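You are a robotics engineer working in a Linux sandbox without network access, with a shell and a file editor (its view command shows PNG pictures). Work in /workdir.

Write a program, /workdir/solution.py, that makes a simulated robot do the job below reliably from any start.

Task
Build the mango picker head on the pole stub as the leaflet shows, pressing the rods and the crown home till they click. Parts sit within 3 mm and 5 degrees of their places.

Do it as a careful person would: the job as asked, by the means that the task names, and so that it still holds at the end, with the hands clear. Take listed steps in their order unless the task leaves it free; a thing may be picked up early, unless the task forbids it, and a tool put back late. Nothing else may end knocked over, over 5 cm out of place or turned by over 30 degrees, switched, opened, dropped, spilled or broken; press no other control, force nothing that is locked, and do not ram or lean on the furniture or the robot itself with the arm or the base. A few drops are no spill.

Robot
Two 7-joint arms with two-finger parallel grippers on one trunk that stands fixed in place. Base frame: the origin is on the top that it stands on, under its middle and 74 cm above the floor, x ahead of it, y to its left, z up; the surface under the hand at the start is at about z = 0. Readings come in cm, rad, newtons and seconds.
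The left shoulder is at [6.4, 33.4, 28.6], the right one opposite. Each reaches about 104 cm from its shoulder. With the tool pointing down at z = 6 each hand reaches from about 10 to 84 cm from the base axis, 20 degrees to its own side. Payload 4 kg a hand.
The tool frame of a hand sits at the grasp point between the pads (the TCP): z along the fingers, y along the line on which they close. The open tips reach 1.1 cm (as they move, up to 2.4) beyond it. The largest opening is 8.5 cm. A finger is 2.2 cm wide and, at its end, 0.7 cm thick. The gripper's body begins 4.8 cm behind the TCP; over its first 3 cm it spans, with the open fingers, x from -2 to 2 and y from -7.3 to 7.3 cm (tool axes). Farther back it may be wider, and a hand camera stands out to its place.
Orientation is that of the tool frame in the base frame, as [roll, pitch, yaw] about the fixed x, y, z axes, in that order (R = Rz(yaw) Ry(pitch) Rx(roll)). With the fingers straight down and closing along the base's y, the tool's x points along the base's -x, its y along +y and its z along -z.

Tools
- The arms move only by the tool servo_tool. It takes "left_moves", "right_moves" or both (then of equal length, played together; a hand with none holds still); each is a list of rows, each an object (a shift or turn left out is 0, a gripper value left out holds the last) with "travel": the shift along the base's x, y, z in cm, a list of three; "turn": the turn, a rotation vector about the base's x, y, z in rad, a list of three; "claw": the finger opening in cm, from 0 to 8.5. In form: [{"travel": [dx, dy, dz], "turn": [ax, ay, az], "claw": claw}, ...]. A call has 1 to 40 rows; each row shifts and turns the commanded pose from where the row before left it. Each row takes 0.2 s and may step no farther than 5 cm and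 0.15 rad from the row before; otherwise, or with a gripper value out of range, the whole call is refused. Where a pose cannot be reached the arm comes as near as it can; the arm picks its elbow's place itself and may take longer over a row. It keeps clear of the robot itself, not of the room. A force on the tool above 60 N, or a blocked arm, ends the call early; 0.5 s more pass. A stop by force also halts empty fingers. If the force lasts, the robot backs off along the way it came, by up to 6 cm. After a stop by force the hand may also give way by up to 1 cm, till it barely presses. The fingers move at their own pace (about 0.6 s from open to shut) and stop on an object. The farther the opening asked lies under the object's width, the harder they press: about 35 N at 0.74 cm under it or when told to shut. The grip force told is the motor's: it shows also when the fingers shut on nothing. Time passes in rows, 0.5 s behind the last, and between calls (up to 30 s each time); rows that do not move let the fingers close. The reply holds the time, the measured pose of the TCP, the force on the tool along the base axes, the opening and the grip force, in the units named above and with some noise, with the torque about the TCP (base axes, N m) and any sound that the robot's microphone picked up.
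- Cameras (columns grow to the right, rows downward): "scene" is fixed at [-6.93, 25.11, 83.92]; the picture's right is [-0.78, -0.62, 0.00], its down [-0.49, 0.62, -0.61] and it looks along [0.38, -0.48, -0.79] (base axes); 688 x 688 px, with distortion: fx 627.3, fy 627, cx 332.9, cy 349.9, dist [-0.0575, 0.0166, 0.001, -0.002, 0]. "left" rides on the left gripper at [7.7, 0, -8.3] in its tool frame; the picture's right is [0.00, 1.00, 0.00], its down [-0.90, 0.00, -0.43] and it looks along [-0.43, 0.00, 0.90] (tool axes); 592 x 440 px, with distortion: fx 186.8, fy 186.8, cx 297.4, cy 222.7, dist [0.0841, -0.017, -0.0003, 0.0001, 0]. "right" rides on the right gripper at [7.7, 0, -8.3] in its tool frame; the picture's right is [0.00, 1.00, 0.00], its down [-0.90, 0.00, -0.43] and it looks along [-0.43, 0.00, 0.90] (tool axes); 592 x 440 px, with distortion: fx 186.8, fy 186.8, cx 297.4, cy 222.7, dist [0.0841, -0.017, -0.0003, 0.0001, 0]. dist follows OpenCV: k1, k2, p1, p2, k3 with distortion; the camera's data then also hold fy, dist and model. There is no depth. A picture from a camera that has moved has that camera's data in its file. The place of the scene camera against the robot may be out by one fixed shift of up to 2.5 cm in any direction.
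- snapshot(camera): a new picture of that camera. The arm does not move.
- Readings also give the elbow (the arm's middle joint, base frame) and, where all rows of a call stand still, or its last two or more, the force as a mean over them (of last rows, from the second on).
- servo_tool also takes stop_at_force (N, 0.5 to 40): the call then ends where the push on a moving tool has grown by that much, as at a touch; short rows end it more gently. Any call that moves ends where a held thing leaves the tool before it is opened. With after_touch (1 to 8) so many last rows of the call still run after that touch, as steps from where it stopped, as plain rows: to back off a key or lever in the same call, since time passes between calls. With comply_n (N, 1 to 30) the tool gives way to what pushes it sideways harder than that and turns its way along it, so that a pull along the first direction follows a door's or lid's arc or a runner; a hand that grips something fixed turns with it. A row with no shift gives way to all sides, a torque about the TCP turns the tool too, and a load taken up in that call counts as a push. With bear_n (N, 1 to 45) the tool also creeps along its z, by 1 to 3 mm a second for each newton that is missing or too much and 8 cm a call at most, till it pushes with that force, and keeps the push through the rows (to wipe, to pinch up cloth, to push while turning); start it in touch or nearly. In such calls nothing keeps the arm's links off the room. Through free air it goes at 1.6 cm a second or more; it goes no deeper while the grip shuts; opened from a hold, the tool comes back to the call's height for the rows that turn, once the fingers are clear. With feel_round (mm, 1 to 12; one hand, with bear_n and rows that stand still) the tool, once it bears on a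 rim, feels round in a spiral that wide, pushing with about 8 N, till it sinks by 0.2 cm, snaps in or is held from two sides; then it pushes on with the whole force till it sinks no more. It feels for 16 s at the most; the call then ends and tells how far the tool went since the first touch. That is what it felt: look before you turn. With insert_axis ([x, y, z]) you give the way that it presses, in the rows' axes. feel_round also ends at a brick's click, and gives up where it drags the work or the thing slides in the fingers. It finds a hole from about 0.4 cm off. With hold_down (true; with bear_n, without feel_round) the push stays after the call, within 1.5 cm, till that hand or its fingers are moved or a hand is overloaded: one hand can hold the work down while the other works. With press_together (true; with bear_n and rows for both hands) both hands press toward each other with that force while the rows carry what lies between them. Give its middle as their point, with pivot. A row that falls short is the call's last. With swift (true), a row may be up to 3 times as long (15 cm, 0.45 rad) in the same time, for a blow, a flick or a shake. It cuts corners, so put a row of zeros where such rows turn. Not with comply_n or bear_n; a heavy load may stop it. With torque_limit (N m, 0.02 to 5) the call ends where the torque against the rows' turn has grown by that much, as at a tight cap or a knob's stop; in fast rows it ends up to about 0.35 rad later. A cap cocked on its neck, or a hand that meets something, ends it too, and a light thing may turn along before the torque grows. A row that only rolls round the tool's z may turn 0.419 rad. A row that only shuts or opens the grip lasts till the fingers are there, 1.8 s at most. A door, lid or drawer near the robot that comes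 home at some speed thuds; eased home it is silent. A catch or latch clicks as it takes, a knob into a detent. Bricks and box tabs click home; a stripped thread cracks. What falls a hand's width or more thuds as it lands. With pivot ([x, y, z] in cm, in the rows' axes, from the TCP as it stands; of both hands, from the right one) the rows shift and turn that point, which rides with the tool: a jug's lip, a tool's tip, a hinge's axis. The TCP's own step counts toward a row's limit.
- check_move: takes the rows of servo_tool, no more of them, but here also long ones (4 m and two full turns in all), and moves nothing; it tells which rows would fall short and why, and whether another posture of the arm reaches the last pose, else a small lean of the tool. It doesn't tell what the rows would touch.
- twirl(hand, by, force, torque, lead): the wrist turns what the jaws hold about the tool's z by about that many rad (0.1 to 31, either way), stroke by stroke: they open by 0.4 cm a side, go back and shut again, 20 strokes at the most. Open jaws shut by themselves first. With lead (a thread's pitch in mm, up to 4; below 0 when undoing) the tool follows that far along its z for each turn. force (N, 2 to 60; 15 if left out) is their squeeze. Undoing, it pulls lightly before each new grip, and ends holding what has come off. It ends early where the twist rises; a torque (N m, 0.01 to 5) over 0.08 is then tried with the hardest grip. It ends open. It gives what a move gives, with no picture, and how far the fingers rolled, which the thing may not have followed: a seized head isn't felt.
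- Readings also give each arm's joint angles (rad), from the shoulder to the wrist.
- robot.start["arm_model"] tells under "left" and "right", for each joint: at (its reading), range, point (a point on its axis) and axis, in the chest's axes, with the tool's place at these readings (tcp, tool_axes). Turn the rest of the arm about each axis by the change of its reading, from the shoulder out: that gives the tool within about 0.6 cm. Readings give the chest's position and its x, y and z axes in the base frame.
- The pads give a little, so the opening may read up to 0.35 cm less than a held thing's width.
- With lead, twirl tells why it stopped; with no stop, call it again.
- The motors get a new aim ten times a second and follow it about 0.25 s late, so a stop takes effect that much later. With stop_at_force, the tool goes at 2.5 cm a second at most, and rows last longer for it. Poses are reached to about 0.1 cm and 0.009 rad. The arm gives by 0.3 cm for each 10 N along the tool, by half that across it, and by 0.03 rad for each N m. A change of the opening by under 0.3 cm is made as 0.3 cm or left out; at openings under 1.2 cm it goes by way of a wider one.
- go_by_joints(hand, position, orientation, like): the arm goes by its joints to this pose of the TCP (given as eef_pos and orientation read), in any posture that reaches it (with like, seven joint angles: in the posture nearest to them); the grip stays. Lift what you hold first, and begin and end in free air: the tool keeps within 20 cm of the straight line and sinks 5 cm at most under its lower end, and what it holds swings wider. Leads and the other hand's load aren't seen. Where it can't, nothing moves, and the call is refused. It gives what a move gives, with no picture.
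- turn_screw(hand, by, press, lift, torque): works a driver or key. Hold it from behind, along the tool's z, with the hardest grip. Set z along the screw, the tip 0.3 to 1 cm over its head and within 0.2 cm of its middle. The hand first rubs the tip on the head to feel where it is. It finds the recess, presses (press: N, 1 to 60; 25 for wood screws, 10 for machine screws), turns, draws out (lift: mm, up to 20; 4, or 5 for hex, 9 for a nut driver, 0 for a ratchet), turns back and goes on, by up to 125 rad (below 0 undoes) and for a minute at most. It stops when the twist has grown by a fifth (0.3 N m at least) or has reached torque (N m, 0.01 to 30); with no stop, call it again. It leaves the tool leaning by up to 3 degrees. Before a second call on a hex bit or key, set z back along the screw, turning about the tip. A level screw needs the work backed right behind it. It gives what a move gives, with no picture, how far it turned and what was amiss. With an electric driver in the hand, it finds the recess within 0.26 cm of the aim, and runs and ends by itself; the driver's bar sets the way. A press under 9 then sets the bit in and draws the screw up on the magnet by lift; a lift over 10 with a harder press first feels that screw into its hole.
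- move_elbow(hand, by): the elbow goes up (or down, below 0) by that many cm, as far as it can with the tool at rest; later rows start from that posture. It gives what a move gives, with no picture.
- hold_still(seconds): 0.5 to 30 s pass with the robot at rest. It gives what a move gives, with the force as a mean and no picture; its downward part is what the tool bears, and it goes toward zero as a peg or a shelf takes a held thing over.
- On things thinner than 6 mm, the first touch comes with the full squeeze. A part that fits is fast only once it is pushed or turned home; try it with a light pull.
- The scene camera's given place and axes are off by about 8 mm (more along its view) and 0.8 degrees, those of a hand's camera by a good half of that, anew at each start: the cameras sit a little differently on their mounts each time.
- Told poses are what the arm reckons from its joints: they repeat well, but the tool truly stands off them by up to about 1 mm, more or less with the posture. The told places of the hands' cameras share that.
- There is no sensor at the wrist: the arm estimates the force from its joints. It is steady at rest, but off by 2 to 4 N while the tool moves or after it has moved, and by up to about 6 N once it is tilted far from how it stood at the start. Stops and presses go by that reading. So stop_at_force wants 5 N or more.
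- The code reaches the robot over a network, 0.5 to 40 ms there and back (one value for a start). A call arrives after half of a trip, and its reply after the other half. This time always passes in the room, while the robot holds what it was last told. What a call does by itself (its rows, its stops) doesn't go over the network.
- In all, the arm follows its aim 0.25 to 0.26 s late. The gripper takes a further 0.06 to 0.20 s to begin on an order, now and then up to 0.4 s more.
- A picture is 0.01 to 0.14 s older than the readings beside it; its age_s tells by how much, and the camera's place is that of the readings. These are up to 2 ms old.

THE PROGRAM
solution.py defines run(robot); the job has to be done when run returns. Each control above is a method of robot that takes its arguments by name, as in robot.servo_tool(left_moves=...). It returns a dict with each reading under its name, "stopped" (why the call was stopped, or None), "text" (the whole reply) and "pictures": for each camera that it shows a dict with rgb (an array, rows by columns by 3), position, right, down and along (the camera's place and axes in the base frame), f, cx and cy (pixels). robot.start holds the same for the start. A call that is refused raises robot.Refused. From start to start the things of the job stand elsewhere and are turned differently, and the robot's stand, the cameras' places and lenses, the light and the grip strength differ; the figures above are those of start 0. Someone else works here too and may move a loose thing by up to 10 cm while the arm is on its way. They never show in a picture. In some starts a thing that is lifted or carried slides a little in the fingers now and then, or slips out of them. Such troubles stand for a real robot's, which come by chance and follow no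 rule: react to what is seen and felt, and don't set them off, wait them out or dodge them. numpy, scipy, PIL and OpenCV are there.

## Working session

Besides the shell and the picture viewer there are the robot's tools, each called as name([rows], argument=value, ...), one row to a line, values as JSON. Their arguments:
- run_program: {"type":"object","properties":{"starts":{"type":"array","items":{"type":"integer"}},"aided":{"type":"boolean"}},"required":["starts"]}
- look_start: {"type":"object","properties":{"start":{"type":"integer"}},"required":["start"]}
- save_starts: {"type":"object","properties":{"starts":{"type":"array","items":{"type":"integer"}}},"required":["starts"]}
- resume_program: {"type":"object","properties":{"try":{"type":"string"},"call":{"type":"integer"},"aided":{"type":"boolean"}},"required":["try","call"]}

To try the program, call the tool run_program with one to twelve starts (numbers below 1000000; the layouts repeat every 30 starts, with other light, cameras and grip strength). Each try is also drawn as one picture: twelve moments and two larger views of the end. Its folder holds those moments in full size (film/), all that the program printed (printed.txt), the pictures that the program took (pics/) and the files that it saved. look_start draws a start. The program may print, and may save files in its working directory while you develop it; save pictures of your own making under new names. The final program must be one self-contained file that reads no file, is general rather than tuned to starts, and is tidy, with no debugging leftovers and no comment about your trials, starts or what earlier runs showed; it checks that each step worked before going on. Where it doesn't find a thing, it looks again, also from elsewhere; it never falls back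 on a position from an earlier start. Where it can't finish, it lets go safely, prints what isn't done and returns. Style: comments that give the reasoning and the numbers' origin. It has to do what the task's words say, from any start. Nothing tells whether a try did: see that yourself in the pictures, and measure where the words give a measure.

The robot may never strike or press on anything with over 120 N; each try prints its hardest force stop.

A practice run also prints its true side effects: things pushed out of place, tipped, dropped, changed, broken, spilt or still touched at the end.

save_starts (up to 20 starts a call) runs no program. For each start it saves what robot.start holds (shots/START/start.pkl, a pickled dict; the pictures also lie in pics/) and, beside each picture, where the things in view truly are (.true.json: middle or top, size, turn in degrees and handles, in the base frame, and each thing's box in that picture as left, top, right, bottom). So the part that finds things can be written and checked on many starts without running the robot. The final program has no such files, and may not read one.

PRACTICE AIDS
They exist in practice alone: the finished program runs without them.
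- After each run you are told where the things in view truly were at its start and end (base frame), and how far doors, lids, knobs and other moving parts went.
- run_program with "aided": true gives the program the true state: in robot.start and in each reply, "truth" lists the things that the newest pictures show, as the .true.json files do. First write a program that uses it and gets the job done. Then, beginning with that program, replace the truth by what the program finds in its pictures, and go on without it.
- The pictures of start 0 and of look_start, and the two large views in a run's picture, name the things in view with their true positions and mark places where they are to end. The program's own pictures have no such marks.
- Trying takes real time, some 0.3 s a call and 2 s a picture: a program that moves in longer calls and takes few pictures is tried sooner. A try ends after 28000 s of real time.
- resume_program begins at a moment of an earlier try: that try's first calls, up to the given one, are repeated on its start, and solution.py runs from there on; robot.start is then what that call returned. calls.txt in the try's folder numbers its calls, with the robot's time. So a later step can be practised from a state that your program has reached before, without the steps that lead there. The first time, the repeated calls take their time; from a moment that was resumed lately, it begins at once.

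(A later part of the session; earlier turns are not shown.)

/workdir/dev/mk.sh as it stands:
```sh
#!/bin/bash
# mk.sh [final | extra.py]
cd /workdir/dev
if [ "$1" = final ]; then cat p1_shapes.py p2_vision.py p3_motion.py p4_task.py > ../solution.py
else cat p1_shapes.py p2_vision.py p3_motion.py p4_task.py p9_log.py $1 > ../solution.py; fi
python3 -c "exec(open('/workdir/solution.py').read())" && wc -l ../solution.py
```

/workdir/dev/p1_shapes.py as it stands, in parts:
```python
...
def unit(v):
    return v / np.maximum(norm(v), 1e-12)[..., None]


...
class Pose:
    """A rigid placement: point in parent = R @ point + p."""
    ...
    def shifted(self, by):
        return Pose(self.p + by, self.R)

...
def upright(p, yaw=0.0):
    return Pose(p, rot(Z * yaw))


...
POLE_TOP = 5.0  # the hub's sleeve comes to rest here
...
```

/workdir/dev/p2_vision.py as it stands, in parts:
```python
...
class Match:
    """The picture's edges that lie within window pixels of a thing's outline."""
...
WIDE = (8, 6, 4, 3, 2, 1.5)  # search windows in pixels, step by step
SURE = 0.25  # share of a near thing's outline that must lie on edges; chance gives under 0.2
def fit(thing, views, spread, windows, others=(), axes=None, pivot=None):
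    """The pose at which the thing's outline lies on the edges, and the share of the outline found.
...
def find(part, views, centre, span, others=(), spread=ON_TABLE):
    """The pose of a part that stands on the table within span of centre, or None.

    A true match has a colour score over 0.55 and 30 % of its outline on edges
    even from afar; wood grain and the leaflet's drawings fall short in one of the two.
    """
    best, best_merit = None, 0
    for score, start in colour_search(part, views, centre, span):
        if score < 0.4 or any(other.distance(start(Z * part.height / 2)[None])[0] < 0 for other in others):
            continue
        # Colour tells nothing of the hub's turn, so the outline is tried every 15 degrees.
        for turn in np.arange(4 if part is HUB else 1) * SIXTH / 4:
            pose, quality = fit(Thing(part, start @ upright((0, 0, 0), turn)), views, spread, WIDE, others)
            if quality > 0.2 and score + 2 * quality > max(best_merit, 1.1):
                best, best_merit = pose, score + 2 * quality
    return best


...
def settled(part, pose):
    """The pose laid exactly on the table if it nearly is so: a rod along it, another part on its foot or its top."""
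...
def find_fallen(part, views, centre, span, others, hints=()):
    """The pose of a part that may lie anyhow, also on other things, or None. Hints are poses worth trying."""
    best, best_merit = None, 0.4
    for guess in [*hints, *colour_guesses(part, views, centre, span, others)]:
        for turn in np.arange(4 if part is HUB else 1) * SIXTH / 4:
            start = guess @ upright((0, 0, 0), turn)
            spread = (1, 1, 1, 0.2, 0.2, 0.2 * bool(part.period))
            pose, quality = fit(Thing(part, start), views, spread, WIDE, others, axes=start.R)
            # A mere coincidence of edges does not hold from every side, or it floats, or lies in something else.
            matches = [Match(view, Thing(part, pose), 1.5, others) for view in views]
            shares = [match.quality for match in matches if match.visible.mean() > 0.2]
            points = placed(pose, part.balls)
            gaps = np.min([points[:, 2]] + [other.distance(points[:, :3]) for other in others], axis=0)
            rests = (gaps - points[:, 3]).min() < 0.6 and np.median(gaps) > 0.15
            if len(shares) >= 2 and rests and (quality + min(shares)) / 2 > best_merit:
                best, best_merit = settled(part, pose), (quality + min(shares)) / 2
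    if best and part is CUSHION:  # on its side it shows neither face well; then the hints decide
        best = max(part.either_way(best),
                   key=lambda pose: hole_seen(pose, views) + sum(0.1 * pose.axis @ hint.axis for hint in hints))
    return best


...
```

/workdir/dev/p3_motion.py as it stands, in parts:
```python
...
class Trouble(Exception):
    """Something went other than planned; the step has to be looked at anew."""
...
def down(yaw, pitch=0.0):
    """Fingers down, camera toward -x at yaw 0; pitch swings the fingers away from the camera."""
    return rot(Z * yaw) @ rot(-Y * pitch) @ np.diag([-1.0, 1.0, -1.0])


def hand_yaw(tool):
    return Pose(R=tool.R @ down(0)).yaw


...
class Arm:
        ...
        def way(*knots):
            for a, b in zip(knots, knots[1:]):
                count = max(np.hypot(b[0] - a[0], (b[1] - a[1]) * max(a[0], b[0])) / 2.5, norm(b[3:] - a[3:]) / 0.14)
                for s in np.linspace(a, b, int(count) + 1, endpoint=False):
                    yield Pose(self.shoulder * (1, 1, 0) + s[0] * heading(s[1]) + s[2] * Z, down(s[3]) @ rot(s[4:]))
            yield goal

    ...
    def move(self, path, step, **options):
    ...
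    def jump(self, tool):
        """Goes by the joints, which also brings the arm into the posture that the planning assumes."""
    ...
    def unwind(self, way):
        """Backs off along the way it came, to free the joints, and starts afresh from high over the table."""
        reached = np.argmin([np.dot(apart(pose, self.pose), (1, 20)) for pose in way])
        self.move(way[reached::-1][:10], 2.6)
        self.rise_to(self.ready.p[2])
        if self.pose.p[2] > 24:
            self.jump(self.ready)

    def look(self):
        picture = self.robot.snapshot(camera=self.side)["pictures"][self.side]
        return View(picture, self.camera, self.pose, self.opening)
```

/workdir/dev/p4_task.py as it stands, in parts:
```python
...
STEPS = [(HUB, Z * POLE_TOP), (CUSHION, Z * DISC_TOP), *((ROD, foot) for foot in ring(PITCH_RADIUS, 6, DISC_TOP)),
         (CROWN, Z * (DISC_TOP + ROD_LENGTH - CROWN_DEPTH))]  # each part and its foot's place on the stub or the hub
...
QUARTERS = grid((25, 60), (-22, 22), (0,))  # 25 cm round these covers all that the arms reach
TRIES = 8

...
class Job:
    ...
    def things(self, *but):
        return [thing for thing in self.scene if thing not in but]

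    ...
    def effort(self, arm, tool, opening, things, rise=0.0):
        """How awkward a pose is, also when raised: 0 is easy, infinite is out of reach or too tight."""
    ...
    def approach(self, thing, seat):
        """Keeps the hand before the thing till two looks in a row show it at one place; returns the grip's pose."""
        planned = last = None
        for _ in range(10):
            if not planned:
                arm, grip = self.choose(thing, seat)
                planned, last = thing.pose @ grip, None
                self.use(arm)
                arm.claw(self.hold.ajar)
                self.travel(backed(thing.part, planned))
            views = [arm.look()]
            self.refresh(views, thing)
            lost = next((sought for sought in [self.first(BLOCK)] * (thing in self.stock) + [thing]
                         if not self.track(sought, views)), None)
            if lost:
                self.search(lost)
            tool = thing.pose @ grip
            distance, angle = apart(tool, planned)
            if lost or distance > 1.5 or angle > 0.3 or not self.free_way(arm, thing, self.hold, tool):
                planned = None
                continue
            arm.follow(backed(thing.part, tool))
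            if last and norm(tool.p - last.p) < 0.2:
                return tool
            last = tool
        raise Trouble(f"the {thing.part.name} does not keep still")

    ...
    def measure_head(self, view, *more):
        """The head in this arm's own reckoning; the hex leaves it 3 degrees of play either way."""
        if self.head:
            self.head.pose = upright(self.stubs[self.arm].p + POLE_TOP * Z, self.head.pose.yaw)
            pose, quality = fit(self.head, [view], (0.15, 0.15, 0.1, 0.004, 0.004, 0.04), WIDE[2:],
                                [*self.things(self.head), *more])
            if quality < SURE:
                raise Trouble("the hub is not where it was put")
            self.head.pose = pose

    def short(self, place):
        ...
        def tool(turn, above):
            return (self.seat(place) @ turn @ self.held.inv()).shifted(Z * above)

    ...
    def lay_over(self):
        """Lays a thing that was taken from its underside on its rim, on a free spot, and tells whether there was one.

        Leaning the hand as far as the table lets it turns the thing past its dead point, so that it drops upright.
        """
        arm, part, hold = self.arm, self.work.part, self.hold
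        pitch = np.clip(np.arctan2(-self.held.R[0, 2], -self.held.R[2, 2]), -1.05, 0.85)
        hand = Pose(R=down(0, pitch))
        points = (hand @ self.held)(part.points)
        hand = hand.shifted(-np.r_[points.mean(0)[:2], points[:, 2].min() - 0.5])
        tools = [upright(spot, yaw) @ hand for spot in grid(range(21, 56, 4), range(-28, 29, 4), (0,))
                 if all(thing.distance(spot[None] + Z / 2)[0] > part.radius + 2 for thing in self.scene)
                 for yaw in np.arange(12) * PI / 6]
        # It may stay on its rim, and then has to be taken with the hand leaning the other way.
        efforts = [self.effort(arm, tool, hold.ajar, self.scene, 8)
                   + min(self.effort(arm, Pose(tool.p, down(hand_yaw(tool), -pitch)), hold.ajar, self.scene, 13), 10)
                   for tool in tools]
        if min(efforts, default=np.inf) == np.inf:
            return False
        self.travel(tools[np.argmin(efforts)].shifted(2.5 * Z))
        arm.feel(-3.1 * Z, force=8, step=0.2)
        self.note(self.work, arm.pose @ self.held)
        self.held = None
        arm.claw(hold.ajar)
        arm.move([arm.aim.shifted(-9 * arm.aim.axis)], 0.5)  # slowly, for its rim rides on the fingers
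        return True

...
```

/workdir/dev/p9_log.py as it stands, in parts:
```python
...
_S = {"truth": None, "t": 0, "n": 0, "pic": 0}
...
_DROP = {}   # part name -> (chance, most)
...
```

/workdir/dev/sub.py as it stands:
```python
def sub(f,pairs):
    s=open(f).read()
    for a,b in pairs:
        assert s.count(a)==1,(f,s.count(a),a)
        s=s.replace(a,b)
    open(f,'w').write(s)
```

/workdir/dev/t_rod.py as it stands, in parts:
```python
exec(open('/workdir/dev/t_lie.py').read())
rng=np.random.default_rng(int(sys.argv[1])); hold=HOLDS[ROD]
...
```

```bash
cd /workdir/dev; cp p4_task.py p4_v4.py; cp p2_vision.py p2_v4.py; cat > /tmp/e.py <<'E'
import sys; sys.path.insert(0,'/workdir/dev')
from sub import sub
sub('p2_vision.py',[
("""    best, best_merit = None, 0.4
    for guess in [*hints,""","""    best, best_merit = None, 0
    for guess in [*hints,"""),
("""            if len(shares) >= 2 and rests and (quality + min(shares)) / 2 > best_merit:
                best, best_merit = settled(part, pose), (quality + min(shares)) / 2
""","""            share = (quality + min(shares)) / 2 if len(shares) >= 2 and rests else 0
            # A plain side has few edges to go wrong, so the length of the outline counts too.
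            merit = share * sum(len(match.weights) for match in matches) ** 0.3
            if share > 0.4 and merit > best_merit:
                best, best_merit = settled(part, pose), merit
"""),
])
sub('p4_task.py',[
("TRIES = 8","TRIES = 12"),
("""        if self.head:
            self.head.pose = upright(self.stubs[self.arm].p + POLE_TOP * Z, self.head.pose.yaw)
            pose, quality = fit(self.head, [view], (0.15, 0.15, 0.1, 0.004, 0.004, 0.04), WIDE[2:],
                                [*self.things(self.head), *more])
            if quality < SURE:
                raise Trouble("the hub is not where it was put")
            self.head.pose = pose
""","""        if not self.head:
            return
        self.head.pose = upright(self.stubs[self.arm].p + POLE_TOP * Z, self.head.pose.yaw)
        others = [*self.things(self.head), *more]
        if len(Match(view, self.head, 1.5, others).weights) >= 40:  # a leaning hand and its load may hide it
            pose, quality = fit(self.head, [view], (0.15, 0.15, 0.1, 0.004, 0.004, 0.04), WIDE[2:], others)
            if quality < SURE:
                raise Trouble("the hub is not where it was put")
            self.head.pose = pose
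"""),
("""        efforts = [self.effort(arm, tool, hold.ajar, self.scene, 8)
                   + min(self.effort(arm, Pose(tool.p, down(hand_yaw(tool), -pitch)), hold.ajar, self.scene, 13), 10)
""","""        back = np.clip(-pitch, -0.85, 0.6)
        efforts = [self.effort(arm, tool, hold.ajar, self.scene, 8)
                   + min(self.effort(arm, Pose(tool.p, down(hand_yaw(tool), back)), hold.ajar, self.scene, 13), 10)
"""),
('''"""Keeps the hand before the thing till two looks in a row show it at one place; returns the grip's pose."""''',
 '''"""Lines the hand up before the thing by eye, till a look calls for no correction; returns the grip's pose."""'''),
('''raise Trouble(f"the {thing.part.name} does not keep still")''','''raise Trouble(f"the hand could not be lined up with the {thing.part.name}")'''),
])
E
python3 /tmp/e.py; cat x_flip.py x_side.py; grep -h -B0 "fit hub" ../runs/02[56]_start*/log.txt | awk '{print $3}' | sort | head -20 | tr '\n' ' '
```

```text
_FL = {HUB: HOLDS[HUB], CUSHION: HOLDS[CUSHION]}
for _p in _FL: HOLDS[_p] = replace(HOLDS[_p], pitches=(0.95,) if _p is HUB else (0.8,))
_set_in = Job.set_in
def _flip_set_in(self, place):
    part = self.work.part
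    if part not in _FL: return _set_in(self, place)
    HOLDS[part] = _FL.pop(part); _N[part] = _N.get(part, 0) + 1
    arm, hold, grip = self.arm, HOLDS[part], self.held.inv()
    R = min((rot(side * (2.4 if part is HUB else 2.25) * grip.R[:, 1]) for side in (1, -1)), key=lambda R: R[2] @ grip.axis)
    tipped = Pose(-np.r_[R[:2, 2] * part.height / 2, (part.points @ R[2]).min()], R)
    for up in (1, 2, 3, 4, 5, 6, 7, 8, 9):
        poses = [upright(spot + up * Z, yaw) @ tipped for spot in grid(range(21, 56, 4), range(-28, 29, 4), (0,))
                 if all(thing.distance(spot[None] + Z / 2)[0] > part.radius + 2 for thing in self.scene) for yaw in np.arange(8) * PI / 4]
        effort, best = self.easiest(arm, [pose @ grip for pose in poses], hold.ajar, self.scene, 8)
        if effort < 9: break
    if effort == np.inf: return _set_in(self, place)
    self.travel(poses[best] @ grip)
    arm.play([{'claw': 8.5, 'travel': (-4 * arm.aim.axis).tolist()}] * 3 + [{}] * 4); arm.aim = arm.pose; arm.look(); arm.claw(hold.shut)
    print("!! INJECT flip", part.name, up)
    t = [t for t in _S["truth"] if t["name"] == _NAMES[part.name]]
    if part is HUB and _N[part] < 3 and not (t and t[0]["tilt"] > 150): _FL[part] = HOLDS[part]; HOLDS[part] = replace(HOLDS[part], pitches=(0.95,))
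    raise Trouble("INJECTED flip")
Job.set_in = _flip_set_in
STEPS[2:] = []; _N = {}; TRIES = 8

def _tip(self, pitch):
    """Lays a thing that was taken from its underside on its rim, on a free spot, and tells whether there was one.

    Leaning the hand as far as the table lets it turns the thing past its dead point, so that it drops upright.
    """
    arm, part, hold = self.arm, self.work.part, self.hold
    hand = Pose(R=down(0, pitch))
    points = (hand @ self.held)(part.points)
    hand = hand.shifted(-np.r_[points.mean(0)[:2], points[:, 2].min() - 0.5])
    tools = [upright(spot, yaw) @ hand for spot in grid(range(21, 56, 4), range(-28, 29, 4), (0,))
             if all(thing.distance(spot[None] + Z / 2)[0] > part.radius + 2 for thing in self.scene)
             for yaw in np.arange(12) * PI / 6]
    # It may stay on its rim, and then has to be taken with the hand leaning the other way.
    efforts = [self.effort(arm, tool, hold.ajar, self.scene, 8)
               + min(self.effort(arm, Pose(tool.p, down(hand_yaw(tool), -pitch)), hold.ajar, self.scene, 13), 10)
               for tool in tools]
    if min(efforts, default=np.inf) == np.inf:
        return False
    self.travel(tools[np.argmin(efforts)].shifted(2.5 * Z))
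    arm.feel(-3.1 * Z, force=8, step=0.2)
    self.note(self.work, arm.pose @ self.held)
    self.held = None
    arm.claw(hold.ajar)
    arm.move([arm.aim.shifted(-9 * arm.aim.axis)], 0.5)  # slowly, for its rim rides on the fingers
    return True


_H = HOLDS[CROWN]; HOLDS[CROWN] = replace(_H, pitches=(-0.75,)); _N = [0, 0]
def _set_in(self, place):
    if self.work.part is not CROWN: return _real(self, place)
    _N[0] += 1; HOLDS[CROWN] = _H
    if _N[0] > 1: print("!! RETAKEN", round(float(np.arcsin(-self.held.R[0, 2])), 2)); return _real(self, place)
    print("!! INJECT side", _tip(self, 0.85)); raise Trouble("INJECTED side")
_real = Job.set_in; Job.set_in = _set_in
_lay = Job.lay_over
def _lay2(self):
    _N[1] += 1
    if _N[1] == 1 and _S["rng"].random() < 0.6: print("!! INJECT down"); return _tip(self, -0.9)
    return _lay(self)
Job.lay_over = _lay2
                    
```

```bash
cd /workdir/dev; sed -i 's/; TRIES = 8//' x_flip.py; cat > x_hc.py <<'E'

_DROP.update(hub=(0.9, 2, 13), cushion=(0.9, 2, 14)); _S["first"] = 4
STEPS[3:] = []
E
./mk.sh x_hc.py
```

```text
1756 ../solution.py
```

run_program(starts=[1,3,6,8,11,18,22,24], aided=true)

```text
start 1: the program ran to its end; ended at 308 s after 136 calls; force stops 0; side effects: none; picture: runs/032_start1/film.png
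truly, at the start (base frame, cm): picker hub middle [21.4, 3.1, 3.0], turned 178.0 degrees; fruit cushion middle [42.8, 0.6, 1.6], turned -102.0 degrees; basket rod middle [27.7, -12.0, 6.3], turned -106.0 degrees; basket rod middle [26.4, -16.8, 6.3], turned -106.0 degrees; basket rod middle [25.0, -21.7, 6.3], turned -106.0 degrees; basket rod middle [33.0, -13.5, 6.3], turned -106.0 degrees; basket rod middle [31.7, -18.3, 6.3], turned -106.0 degrees; basket rod middle [30.3, -23.1, 6.3], turned -106.0 degrees; finger crown middle [31.1, 18.3, 3.5], turned 120.0 degrees; leaflet middle [59.0, 9.3, 13.3], turned -87.0 degrees; rod block middle [29.0, -17.6, 1.7], turned -106.0 degrees
truly, at the end (base frame, cm): picker hub middle [29.0, 0.0, 8.0], turned 150.0 degrees; fruit cushion middle [28.9, 0.0, 10.6], turned -92.0 degrees; basket rod middle [27.7, -12.0, 6.3], turned -106.0 degrees; basket rod middle [26.4, -16.9, 6.3], turned -106.0 degrees; basket rod middle [25.0, -21.7, 6.3], turned -106.0 degrees; basket rod middle [33.0, -13.5, 6.3], turned -106.0 degrees; basket rod middle [31.7, -18.3, 6.3], turned -106.0 degrees; basket rod middle [29.0, 4.8, 14.5], turned -105.0 degrees; finger crown middle [31.1, 18.3, 3.5], turned 120.0 degrees; leaflet middle [59.0, 9.3, 13.3], turned -87.0 degrees
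!! INJECT drop of hub at row 2/10 #37
Mishap with the hub: INJECTED: the held thing left the tool
found hub: ([20.8, 3.3, 3.0], 0)  | err [-0.02, -0.16, -0.0] dyaw 0.2 tilt 0 z [0.0, 6.0]
!! INJECT drop of cushion at row 4/14 #80
Mishap with the cushion: INJECTED: the held thing left the tool
found cushion: ([41.7, 0.2, 1.6], 0)  | err [0.07, -0.12, -0.05] dyaw -0.0 tilt 0 z [0.0, 3.1]
The picker head is built; the six rods and the crown clicked.
calls 136 pics 36 cpu 61

start 3: the program ran to its end; ended at 306 s after 138 calls; force stops 0; side effects: none; picture: runs/032_start3/film.png
truly, at the start (base frame, cm): picker hub middle [32.6, 11.2, 3.0], turned 100.0 degrees; fruit cushion middle [44.0, 28.2, 1.6], turned -103.0 degrees; basket rod middle [10.0, -4.2, 6.3], turned -82.0 degrees; basket rod middle [10.7, -9.1, 6.3], turned -82.0 degrees; basket rod middle [11.4, -14.1, 6.3], turned -82.0 degrees; basket rod middle [15.5, -3.5, 6.3], turned -82.0 degrees; basket rod middle [16.2, -8.4, 6.3], turned -82.0 degrees; basket rod middle [16.8, -13.4, 6.3], turned -82.0 degrees; finger crown middle [23.5, 36.2, 3.5], turned 111.0 degrees; leaflet middle [55.0, -5.6, 13.3], turned -96.0 degrees; rod block middle [13.4, -8.8, 1.7], turned -82.0 degrees
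truly, at the end (base frame, cm): picker hub middle [24.0, 0.0, 8.0], turned 150.0 degrees; fruit cushion middle [24.0, 0.0, 10.6], turned -162.0 degrees; basket rod middle [10.1, -4.2, 6.3], turned -83.0 degrees; basket rod middle [10.7, -9.2, 6.3], turned -83.0 degrees; basket rod middle [11.3, -14.1, 6.3], turned -83.0 degrees; basket rod middle [15.5, -3.5, 6.3], turned -83.0 degrees; basket rod middle [16.2, -8.4, 6.3], turned -83.0 degrees; basket rod middle [24.0, 4.8, 14.5], turned -75.0 degrees; finger crown middle [23.5, 36.2, 3.5], turned 111.0 degrees; leaflet middle [55.0, -5.6, 13.3], turned -96.0 degrees
!! INJECT drop of hub at row 3/12 #37
Mishap with the hub: INJECTED: the held thing left the tool
found hub: ([31.2, 8.5, 3.0], 0)  | err [-0.01, -0.18, 0.0] dyaw 0.2 tilt 0 z [0.0, 6.0]
!! INJECT drop of cushion at row 2/23 #77
Mishap with the cushion: INJECTED: the held thing left the tool
found cushion: ([43.8, 27.3, 1.6], 0)  | err [-0.0, -0.16, -0.05] dyaw 0.0 tilt 0 z [0.0, 3.1]
The picker head is built; the six rods and the crown clicked.
calls 138 pics 37 cpu 63

start 6: the program ran to its end; ended at 365 s after 165 calls; force stops 0; side effects: none; picture: runs/032_start6/film.png
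truly, at the start (base frame, cm): picker hub middle [39.3, 14.4, 3.0], turned -64.0 degrees; fruit cushion middle [45.4, -2.8, 1.6], turned 160.0 degrees; basket rod middle [28.5, -11.6, 6.3], turned -79.0 degrees; basket rod middle [29.5, -16.6, 6.3], turned -79.0 degrees; basket rod middle [30.4, -21.5, 6.3], turned -79.0 degrees; basket rod middle [33.9, -10.6, 6.3], turned -79.0 degrees; basket rod middle [34.9, -15.5, 6.3], turned -79.0 degrees; basket rod middle [35.8, -20.4, 6.3], turned -79.0 degrees; finger crown middle [45.0, 34.0, 3.5], turned -87.0 degrees; rod block middle [32.2, -16.0, 1.7], turned -79.0 degrees; leaflet middle [67.1, 7.3, 13.3], turned -81.0 degrees
truly, at the end (base frame, cm): picker hub middle [34.0, 0.0, 8.0], turned -32.0 degrees; fruit cushion middle [34.0, 0.0, 10.6], turned 68.0 degrees; basket rod middle [28.5, -11.6, 6.3], turned -79.0 degrees; basket rod middle [29.5, -16.6, 6.3], turned -79.0 degrees; basket rod middle [30.4, -21.5, 6.3], turned -79.0 degrees; basket rod middle [33.9, -10.6, 6.3], turned -79.0 degrees; basket rod middle [34.9, -15.5, 6.3], turned -79.0 degrees; basket rod middle [34.2, 4.8, 14.5], turned -76.0 degrees; finger crown middle [45.0, 34.0, 3.5], turned -87.0 degrees; leaflet middle [67.1, 7.3, 13.3], turned -81.0 degrees
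!! INJECT drop of hub at row 3/12 #37
Mishap with the hub: INJECTED: the held thing left the tool
found hub: ([38.5, 10.7, 3.0], 0)  | err [-0.0, -0.14, 0.0] dyaw 0.6 tilt 0 z [0.0, 6.0]
!! INJECT drop of cushion at row 7/13 #79
Mishap with the cushion: INJECTED: the held thing left the tool
found cushion: ([52.2, 1.3, 1.5], 180)  | err [0.1, -0.04, -0.05] dyaw 0.0 tilt 180 z [0.0, 3.1]
Mishap with the cushion: the cushion has to be turned over first
found cushion: ([49.9, 12.9, 2.8], 88)  | err [0.01, -0.33, -0.15] dyaw 0.0 tilt 90 z [-1.2, 6.9]
The picker head is built; the six rods and the crown clicked.
calls 165 pics 43 cpu 77

start 8: the program ran to its end; ended at 294 s after 125 calls; force stops 0; side effects: none; picture: runs/032_start8/film.png
truly, at the start (base frame, cm): picker hub middle [5.0, 15.2, 3.0], turned -158.0 degrees; fruit cushion middle [17.1, 0.0, 1.6], turned 110.0 degrees; basket rod middle [30.7, -9.5, 6.3], turned -90.0 degrees; basket rod middle [30.7, -14.5, 6.3], turned -90.0 degrees; basket rod middle [30.7, -19.5, 6.3], turned -90.0 degrees; basket rod middle [36.2, -9.5, 6.3], turned -90.0 degrees; basket rod middle [36.2, -14.5, 6.3], turned -90.0 degrees; basket rod middle [36.2, -19.5, 6.3], turned -90.0 degrees; finger crown middle [29.9, 29.4, 3.5], turned 85.0 degrees; rod block middle [33.5, -14.5, 1.7], turned -90.0 degrees; leaflet middle [62.7, -1.1, 13.3], turned -81.0 degrees
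truly, at the end (base frame, cm): picker hub middle [29.0, 5.0, 8.0], turned -150.0 degrees; fruit cushion middle [28.9, 4.9, 10.6], turned 111.0 degrees; basket rod middle [30.7, -9.5, 6.3], turned -90.0 degrees; basket rod middle [30.7, -14.5, 6.3], turned -90.0 degrees; basket rod middle [30.7, -19.5, 6.3], turned -90.0 degrees; basket rod middle [36.2, -9.5, 6.3], turned -90.0 degrees; basket rod middle [36.2, -14.5, 6.3], turned -90.0 degrees; basket rod middle [29.0, 9.8, 14.5], turned -90.0 degrees; finger crown middle [29.9, 29.4, 3.5], turned 85.0 degrees; rod block middle [33.5, -14.5, 1.7], turned -90.0 degrees; leaflet middle [62.7, -1.1, 13.3], turned -81.0 degrees
!! INJECT drop of hub at row 7/17 #40
Mishap with the hub: INJECTED: the held thing left the tool
found hub: ([17.8, 12.0, 3.1], 36)  | err [-0.06, -0.01, -0.23] dyaw -6.3 tilt 40 z [-4.1, 10.6
!! INJECT drop of cushion at row 11/13 #86
Mishap with the cushion: INJECTED: the held thing left the tool
found cushion: ([28.9, 4.9, 10.5], 1)  | err [0.02, 0.04, -0.06] dyaw -0.0 tilt 0 z [9.0, 12.1]
The picker head is built; the six rods and the crown clicked.
calls 125 pics 34 cpu 57

start 11: the program ran to its end; ended at 399 s after 179 calls; force stops 0; side effects: none; picture: runs/032_start11/film.png
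truly, at the start (base frame, cm): picker hub middle [22.1, -7.4, 3.0], turned 75.0 degrees; fruit cushion middle [50.4, 11.7, 1.6], turned 112.0 degrees; basket rod middle [21.2, -30.9, 6.3], turned -86.0 degrees; basket rod middle [21.6, -35.9, 6.3], turned -86.0 degrees; basket rod middle [22.0, -40.9, 6.3], turned -86.0 degrees; basket rod middle [26.7, -30.5, 6.3], turned -86.0 degrees; basket rod middle [27.1, -35.5, 6.3], turned -86.0 degrees; basket rod middle [27.4, -40.5, 6.3], turned -86.0 degrees; finger crown middle [35.4, 14.3, 3.5], turned 83.0 degrees; leaflet middle [65.8, -21.2, 13.3], turned -106.0 degrees; rod block middle [24.3, -35.7, 1.7], turned -86.0 degrees
truly, at the end (base frame, cm): picker hub middle [34.0, -15.0, 8.0], turned 90.0 degrees; fruit cushion middle [33.9, -15.0, 10.6], turned 53.0 degrees; basket rod middle [21.2, -30.9, 6.3], turned -86.0 degrees; basket rod middle [21.6, -35.9, 6.3], turned -86.0 degrees; basket rod middle [22.0, -40.9, 6.3], turned -86.0 degrees; basket rod middle [26.7, -30.5, 6.3], turned -86.0 degrees; basket rod middle [27.1, -35.5, 6.3], turned -86.0 degrees; basket rod middle [34.0, -10.2, 14.5], turned -90.0 degrees; finger crown middle [35.4, 14.3, 3.5], turned 83.0 degrees; leaflet middle [65.8, -21.2, 13.3], turned -106.0 degrees; rod block middle [24.3, -35.7, 1.7], turned -86.0 degrees
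!! INJECT drop of cushion at row 4/22 #59
Mishap with the cushion: INJECTED: the held thing left the tool
found cushion: ([56.2, 3.9, 1.3], 173)  | err [0.09, 0.17, -0.3] dyaw -0.0 tilt 180 z [0.0, 3.1]
Mishap with the cushion: the cushion has to be turned over first
found cushion: ([52.6, 0.0, 2.6], 86)  | err [0.12, 0.22, -0.34] dyaw 0.0 tilt 87 z [-1.3, 7.0]
!! INJECT drop of cushion at row 10/19 #106
Mishap with the cushion: INJECTED: the held thing left the tool
found cushion: ([65.1, 7.2, 2.6], 91)  | err [0.13, 0.35, -0.18] dyaw -0.0 tilt 90 z [-0.6, 6.3]
The picker head is built; the six rods and the crown clicked.
calls 179 pics 43 cpu 63

start 18: the program ran to its end; ended at 461 s after 186 calls; force stops 0; side effects: none; picture: runs/032_start18/film.png
truly, at the start (base frame, cm): picker hub middle [19.0, -0.5, 3.0], turned 118.0 degrees; fruit cushion middle [49.4, -16.5, 1.6], turned -106.0 degrees; basket rod middle [31.3, -31.6, 6.3], turned -109.0 degrees; basket rod middle [29.7, -36.4, 6.3], turned -109.0 degrees; basket rod middle [28.0, -41.1, 6.3], turned -109.0 degrees; basket rod middle [36.5, -33.5, 6.3], turned -109.0 degrees; basket rod middle [34.8, -38.2, 6.3], turned -109.0 degrees; basket rod middle [33.2, -42.9, 6.3], turned -109.0 degrees; finger crown middle [42.8, 11.6, 3.5], turned 170.0 degrees; leaflet middle [66.7, -6.1, 13.3], turned -85.0 degrees; rod block middle [32.3, -37.3, 1.7], turned -109.0 degrees
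truly, at the end (base frame, cm): picker hub middle [34.0, -15.0, 8.0], turned 30.0 degrees; fruit cushion middle [34.0, -15.0, 10.6], turned -72.0 degrees; basket rod middle [31.3, -31.6, 6.3], turned -109.0 degrees; basket rod middle [29.7, -36.4, 6.3], turned -109.0 degrees; basket rod middle [28.0, -41.1, 6.3], turned -109.0 degrees; basket rod middle [36.5, -33.5, 6.3], turned -109.0 degrees; basket rod middle [34.8, -38.2, 6.3], turned -109.0 degrees; basket rod middle [34.0, -10.2, 14.5], turned -91.0 degrees; finger crown middle [42.8, 11.6, 3.5], turned 170.0 degrees; rod block middle [32.3, -37.3, 1.7], turned -109.0 degrees; leaflet middle [66.7, -6.1, 13.3], turned -85.0 degrees
!! INJECT drop of hub at row 9/15 #39
Mishap with the hub: INJECTED: the held thing left the tool
found hub: ([14.7, -7.9, 3.0], 180)  | err [-0.09, -0.05, 0.0] dyaw 0.7 tilt 180 z [0.0, 6.0]
Mishap with the hub: the hub has to be turned over first
found hub: ([21.4, -8.1, 3.0], 38)  | err [-0.08, -0.02, -0.31] dyaw 6.0 tilt 40 z [-4.1, 10.6]
!! INJECT drop of hub at row 4/12 #83
Mishap with the hub: INJECTED: the held thing left the tool
found hub: ([27.0, -8.0, 3.0], 0)  | err [-0.05, -0.05, -0.0] dyaw -0.1 tilt 0 z [0.0, 6.0]
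!! INJECT drop of cushion at row 11/14 #124
Mishap with the cushion: INJECTED: the held thing left the tool
found cushion: ([35.5, -14.9, 11.6], 28)  | err [-0.11, -0.06, -0.17] dyaw 0.0 tilt 33 z [8.7, 14.9]
The picker head is built; the six rods and the crown clicked.
calls 186 pics 48 cpu 120

start 22: the program ran to its end; ended at 321 s after 165 calls; force stops 0; side effects: none; picture: runs/032_start22/film.png
truly, at the start (base frame, cm): picker hub middle [27.1, -2.5, 3.0], turned -31.0 degrees; fruit cushion middle [38.0, 12.2, 1.6], turned 21.0 degrees; basket rod middle [43.3, -10.9, 6.3], turned -87.0 degrees; basket rod middle [43.5, -15.9, 6.3], turned -87.0 degrees; basket rod middle [43.8, -20.8, 6.3], turned -87.0 degrees; basket rod middle [48.8, -10.6, 6.3], turned -87.0 degrees; basket rod middle [49.0, -15.6, 6.3], turned -87.0 degrees; basket rod middle [49.3, -20.6, 6.3], turned -87.0 degrees; finger crown middle [22.5, 15.0, 3.5], turned 21.0 degrees; rod block middle [46.3, -15.7, 1.7], turned -87.0 degrees; leaflet middle [65.8, 2.2, 13.3], turned -90.0 degrees
truly, at the end (base frame, cm): picker hub middle [34.0, 0.0, 8.0], turned 30.0 degrees; fruit cushion middle [41.3, 19.0, 2.9], turned 55.0 degrees; basket rod middle [43.3, -10.9, 6.3], turned -87.0 degrees; basket rod middle [43.5, -15.9, 6.3], turned -87.0 degrees; basket rod middle [43.8, -20.8, 6.3], turned -87.0 degrees; basket rod middle [48.8, -10.6, 6.3], turned -87.0 degrees; basket rod middle [49.0, -15.6, 6.3], turned -87.0 degrees; basket rod middle [49.3, -20.6, 6.3], turned -87.0 degrees; finger crown middle [22.5, 15.0, 3.5], turned 21.0 degrees; leaflet middle [65.8, 2.2, 13.3], turned -90.0 degrees; rod block middle [46.3, -15.7, 1.7], turned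 -87.0 degrees
!! INJECT drop of hub at row 6/8 #37
Mishap with the hub: INJECTED: the held thing left the tool
found hub: ([25.3, -0.5, 3.1], 39)  | err [0.03, -0.08, -0.17] dyaw -6.4 tilt 40 z [-4.1, 10.6]
!! INJECT drop of cushion at row 7/15 #81
Mishap with the cushion: INJECTED: the held thing left the tool
found cushion: ([34.7, 7.5, 2.8], 90)  | err [-0.13, -0.04, -0.11] dyaw -0.0 tilt 90 z [-1.2, 6.9]
Mishap with the cushion: the cushion has to be turned over first
Mishap with the cushion: the arm is at the end of its joints' range
Mishap with the cushion: the arm is at the end of its joints' range
Mishap with the cushion: the arm is at the end of its joints' range
Mishap with the cushion: the arm is at the end of its joints' range
Mishap with the cushion: the arm is at the end of its joints' range
Mishap with the cushion: the arm is at the end of its joints' range
Mishap with the cushion: the arm is at the end of its joints' range
Mishap with the cushion: the arm is at the end of its joints' range
Mishap with the cushion: the arm is at the end of its joints' range
Mishap with the cushion: the arm is at the end of its joints' range
Stopped: the cushion could not be fitted in 12 tries. Not fitted: cushion, rod
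The hand could not be taken away: the arm is at the end of its joints' range
calls 165 pics 30 cpu 66

start 24: the program ran to its end; ended at 444 s after 187 calls; force stops 0; side effects: none; picture: runs/032_start24/film.png
truly, at the start (base frame, cm): picker hub middle [47.0, 15.9, 3.0], turned 62.0 degrees; fruit cushion middle [65.9, 14.1, 1.6], turned 147.0 degrees; basket rod middle [53.0, -8.8, 6.3], turned 169.0 degrees; basket rod middle [48.1, -7.9, 6.3], turned 169.0 degrees; basket rod middle [43.2, -6.9, 6.3], turned 169.0 degrees; basket rod middle [52.0, -14.2, 6.3], turned 169.0 degrees; basket rod middle [47.1, -13.3, 6.3], turned 169.0 degrees; basket rod middle [42.2, -12.3, 6.3], turned 169.0 degrees; finger crown middle [82.6, -8.3, 3.5], turned 14.0 degrees; leaflet middle [55.8, -31.5, 13.3], turned 179.0 degrees; rod block middle [47.6, -10.6, 1.7], turned 169.0 degrees
truly, at the end (base frame, cm): picker hub middle [55.0, 1.0, 8.0], turned 120.0 degrees; fruit cushion middle [55.0, 0.9, 10.6], turned 40.0 degrees; basket rod middle [59.8, 0.9, 14.5], turned 165.0 degrees; basket rod middle [48.1, -7.9, 6.3], turned 169.0 degrees; basket rod middle [43.2, -6.9, 6.3], turned 169.0 degrees; basket rod middle [52.0, -14.2, 6.3], turned 169.0 degrees; basket rod middle [47.1, -13.3, 6.3], turned 169.0 degrees; basket rod middle [42.2, -12.3, 6.3], turned 169.0 degrees; finger crown middle [82.6, -8.3, 3.5], turned 14.0 degrees; leaflet middle [55.8, -31.5, 13.3], turned 179.0 degrees; rod block middle [47.6, -10.6, 1.7], turned 169.0 degrees
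!! INJECT drop of hub at row 8/12 #37
Mishap with the hub: INJECTED: the held thing left the tool
found hub: ([51.1, 8.9, 3.0], 0)  | err [0.16, -0.09, 0.0] dyaw -0.2 tilt 0 z [0.0, 6.0]
!! INJECT drop of cushion at row 9/16 #79
Mishap with the cushion: INJECTED: the held thing left the tool
found cushion: ([68.1, 9.3, 1.6], 180)  | err [0.21, -0.09, -0.05] dyaw 0.0 tilt 180 z [0.0, 3.1]
Mishap with the cushion: the cushion has to be turned over first
found cushion: ([48.8, 15.0, 2.7], 87)  | err [0.17, 0.09, -0.14] dyaw -0.0 tilt 90 z [-0.6, 6.3]
!! INJECT drop of cushion at row 8/18 #123
Mishap with the cushion: INJECTED: the held thing left the tool
found cushion: ([58.9, 15.7, 2.7], 88)  | err [0.29, -0.18, -0.14] dyaw -0.0 tilt 90 z [-0.6, 6.3]
The picker head is built; the six rods and the crown clicked.
calls 187 pics 47 cpu 91
```

```bash
cd /workdir/runs/032_start22; awk '/INJECT drop of cushion/{f=1} f' log.txt | grep -v "PIC\|fit crown\|fit rod block\|refresh\|^found\|TRUTH\|cands" | sed 's/approached as far as the arm can//; s/F\[[^]]*\]//' | cut -c1-420 | sed -n 12,52p
```

```text
   #91 t231 r servo 13  p[32.14, 7.7, 32.02]  w7.09/0.1 el[32.32, -23.61, 60.11] q3 -1.33 q7 1.16  
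  fallen cushion in 4 8.3s: [35.09, 8.96, 2.77] yaw -120.6 lean 89.5 | err [-0.13, -0.04, -0.11] dyaw -0.0 tilt 90 z [-1.2, 6.9]
> take cushion  #92
> choose cushion  #92
  chose right pitch 2.09
   #93 t244 r servo 1 {'claw': 7.6} p[32.16, 7.69, 32.02]  w7.68/0.0 el[32.32, -23.61, 60.11] q3 -1.33 q7 1.15  
   #94 t248 r servo 19  p[34.25, 12.27, 8.88]  w7.68/0.0 el[28.4, -0.7, 43.71] q3 -0.62 q7 -0.21  
  fit cushion q0.76 [35.08, 8.57, 2.77] yaw -108.3 lean 89.5 moved [-0.01, -0.38, 0.0] | err [-0.2, -0.4, -0.11] dyaw -0.0 tilt 90 z [-1.2, 6.9]
   #96 t249 r servo 1  p[34.41, 11.95, 8.92]  w7.68/0.0 el[28.78, -1.0, 43.7] q3 -0.62 q7 -0.24  
  fit cushion q0.74 [35.1, 8.58, 2.77] yaw -108.3 lean 89.5 moved [0.02, 0.0, 0.0] | err [-0.19, -0.4, -0.11] dyaw 0.0 tilt 90 z [-1.2, 6.9]
   #98 t250 r servo 1  p[34.39, 11.95, 8.91]  w7.68/0.0 el[28.7, -0.99, 43.7] q3 -0.62 q7 -0.24  
   #99 t255 r servo 22 {'stop_at_force': 8} p[34.86, 8.4, 3.4]  w7.68/0.1 el[31.01, -2.61, 43.49] q3 -0.60 q7 -0.31  
   #100 t257 r servo 1 {'claw': 4.7} p[34.86, 8.41, 3.39]  w5.36/22.0 el[31.01, -2.61, 43.49] q3 -0.60 q7 -0.31  
   #101 t258 r servo 2  p[34.85, 8.39, 5.29]  w5.36/21.2 el[30.69, -3.0, 44.71] q3 -0.61 q7 -0.30  
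   #102 t258 r servo 1  p[34.98, 9.36, 5.25]  w5.36/21.7 el[30.29, -2.3, 43.88] q3 -0.60 q7 -0.28  
   #103 t259 r servo 1  p[34.91, 9.27, 5.41]  w5.36/22.2 el[30.29, -2.4, 44.1] q3 -0.60 q7 -0.28  
   #104 t260 r servo 1  p[34.99, 10.27, 5.39]  w5.36/21.7 el[29.8, -1.49, 43.2] q3 -0.59 q7 -0.27  
   #105 t260 r servo 1  p[35.15, 11.28, 5.45]  w5.36/21.4 el[29.29, -0.8, 42.42] q3 -0.59 q7 -0.25  
Mishap with the cushion: the cushion has to be turned over first
> recover  #105
   #106 t262 r servo 3  p[35.08, 11.33, 8.48]  w5.36/21.9 el[29.2, -1.31, 43.8] q3 -0.62 q7 -0.24  
> put_back  #106
> lay_over  #106
   #107 t269 r servo 20  p[39.79, 20.69, 6.51]  w5.36/22.3 el[21.91, 4.09, 40.6] q3 -0.54 q7 0.85  
   #108 t273 r servo 16 {'stop_at_force': 8} p[39.81, 20.69, 3.38]  w5.36/21.6 el[21.79, 4.69, 38.6] q3 -0.52 q7 0.82  
   #109 t274 r servo 1 {'claw': 7.6} p[39.81, 20.69, 3.37]  w7.68/0.1 el[21.79, 4.69, 38.6] q3 -0.52 q7 0.82  
   #110 t277 r servo 18  p[36.51, 22.62, 6.72]  w7.68/0.0 el[19.18, 5.41, 39.5] q3 -0.53 q7 0.86 {'right hand out of reach, ': 'row 11 (row 11: the arm would meet the other arm; short by 0.5 cm and 0.0 rad)'} 
< lay_over True
> search cushion #110
   #111 t278 r servo 17  p[36.49, 22.6, 6.81]  w7.68/0.0 el[19.2, 5.4, 39.59] q3 -0.53 q7 0.87 {'right hand out of reach, ': 'row 1 (row 1: the arm would meet the other arm; short by 1.4 cm and 0.0 rad)'} 
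   #112 t278 r servo 40  p[36.49, 22.6, 6.82]  w7.68/0.0 el[19.2, 5.4, 39.59] q3 -0.53 q7 0.87 {'right hand out of reach, ': 'row 1 (row 1: the arm would meet the other arm; short by 3.6 cm and 0.0 rad)'} 
   #113 t279 r servo 1  p[36.49, 22.6, 6.81]  w7.68/0.0 el[19.2, 5.4, 39.59] q3 -0.53 q7 0.87  
   #114 t280 r servo 23  p[36.49, 22.6, 6.81]  w7.68/0.2 el[19.2, 5.4, 39.59] q3 -0.53 q7 0.87 {'right hand out of reach, ': 'row 1 (row 1: the arm would meet the other arm; short by 1.4 cm and 0.0 rad)'} 
   #115 t281 r servo 40  p[36.49, 22.6, 6.81]  w7.68/0.0 el[19.2, 5.4, 39.59] q3 -0.53 q7 0.87 {'right hand out of reach, ': 'row 1 (row 1: the arm would meet the other arm; short by 3.6 cm and 0.0 rad)'} 
  TROUBLE in search: the arm is at the end of its joints' range
Mishap with the cushion: the arm is at the end of its joints' range
> recover  #115
> search cushion #115
   #116 t282 r servo 17  p[36.49, 22.6, 6.81]  w7.68/0.0 el[19.2, 5.4, 39.59] q3 -0.53 q7 0.87 {'right hand out of reach, ': 'row 1 (row 1: the arm would meet the other arm; short by 1.5 cm and 0.0 rad)'} 
   #117 t282 r servo 40  p[36.49, 22.6, 6.81]  w7.68/0.0 el[19.2, 5.4, 39.59] q3 -0.53 q7 0.87 {'right hand out of reach, ': 'row 1 (row 1: the arm would meet the other arm; short by 3.6 cm and 0.0 rad)'} 
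   #118 t283 r servo 1  p[36.49, 22.6, 6.81]  w7.68/0.1 el[19.2, 5.4, 39.59] q3 -0.53 q7 0.87  
```

```bash
cd /workdir/dev; cat > /tmp/e.py <<'E'
import sys; sys.path.insert(0,'/workdir/dev')
from sub import sub
sub('p3_motion.py',[
("""            self.jump(self.ready)

    def look""","""            self.jump(self.ready)
        else:  # the robot itself is in the way up
            self.move([self.aim.shifted(4 * unit(self.ready.p - self.pose.p))], 0.5, stop_at_force=8)

    def look"""),
])
sub('p4_task.py',[
("""        # It may stay on its rim, and then has to be taken with the hand leaning the other way.
        back = np.clip(-pitch, -0.85, 0.6)
        efforts = [self.effort(arm, tool, hold.ajar, self.scene, 8)
                   + min(self.effort(arm, Pose(tool.p, down(hand_yaw(tool), back)), hold.ajar, self.scene, 13), 10)
                   for tool in tools]
        if min(efforts, default=np.inf) == np.inf:
            return False
""","""
        def effort(tool):
            here, clear = (self.effort(arm, tool.shifted(-out * tool.axis), hold.ajar, self.scene, 8) for out in (0, 9))
            # It may stay on its rim, and then has to be taken with the hand leaning the other way.
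            again = Pose(tool.p, down(hand_yaw(tool), np.clip(-pitch, -0.85, 0.6)))
            return here + clear + min(self.effort(arm, again, hold.ajar, self.scene, 13), 10)

        efforts = [effort(tool) for tool in tools]
        if min(efforts, default=np.inf) == np.inf:
            return False
"""),
])
E
python3 /tmp/e.py; sed -i 's/_S\["first"\] = 4/_S["first"] = 6/; s/STEPS\[3:\]/STEPS[2:]/' x_hc.py; ./mk.sh x_hc.py
```

```text
1761 ../solution.py
```

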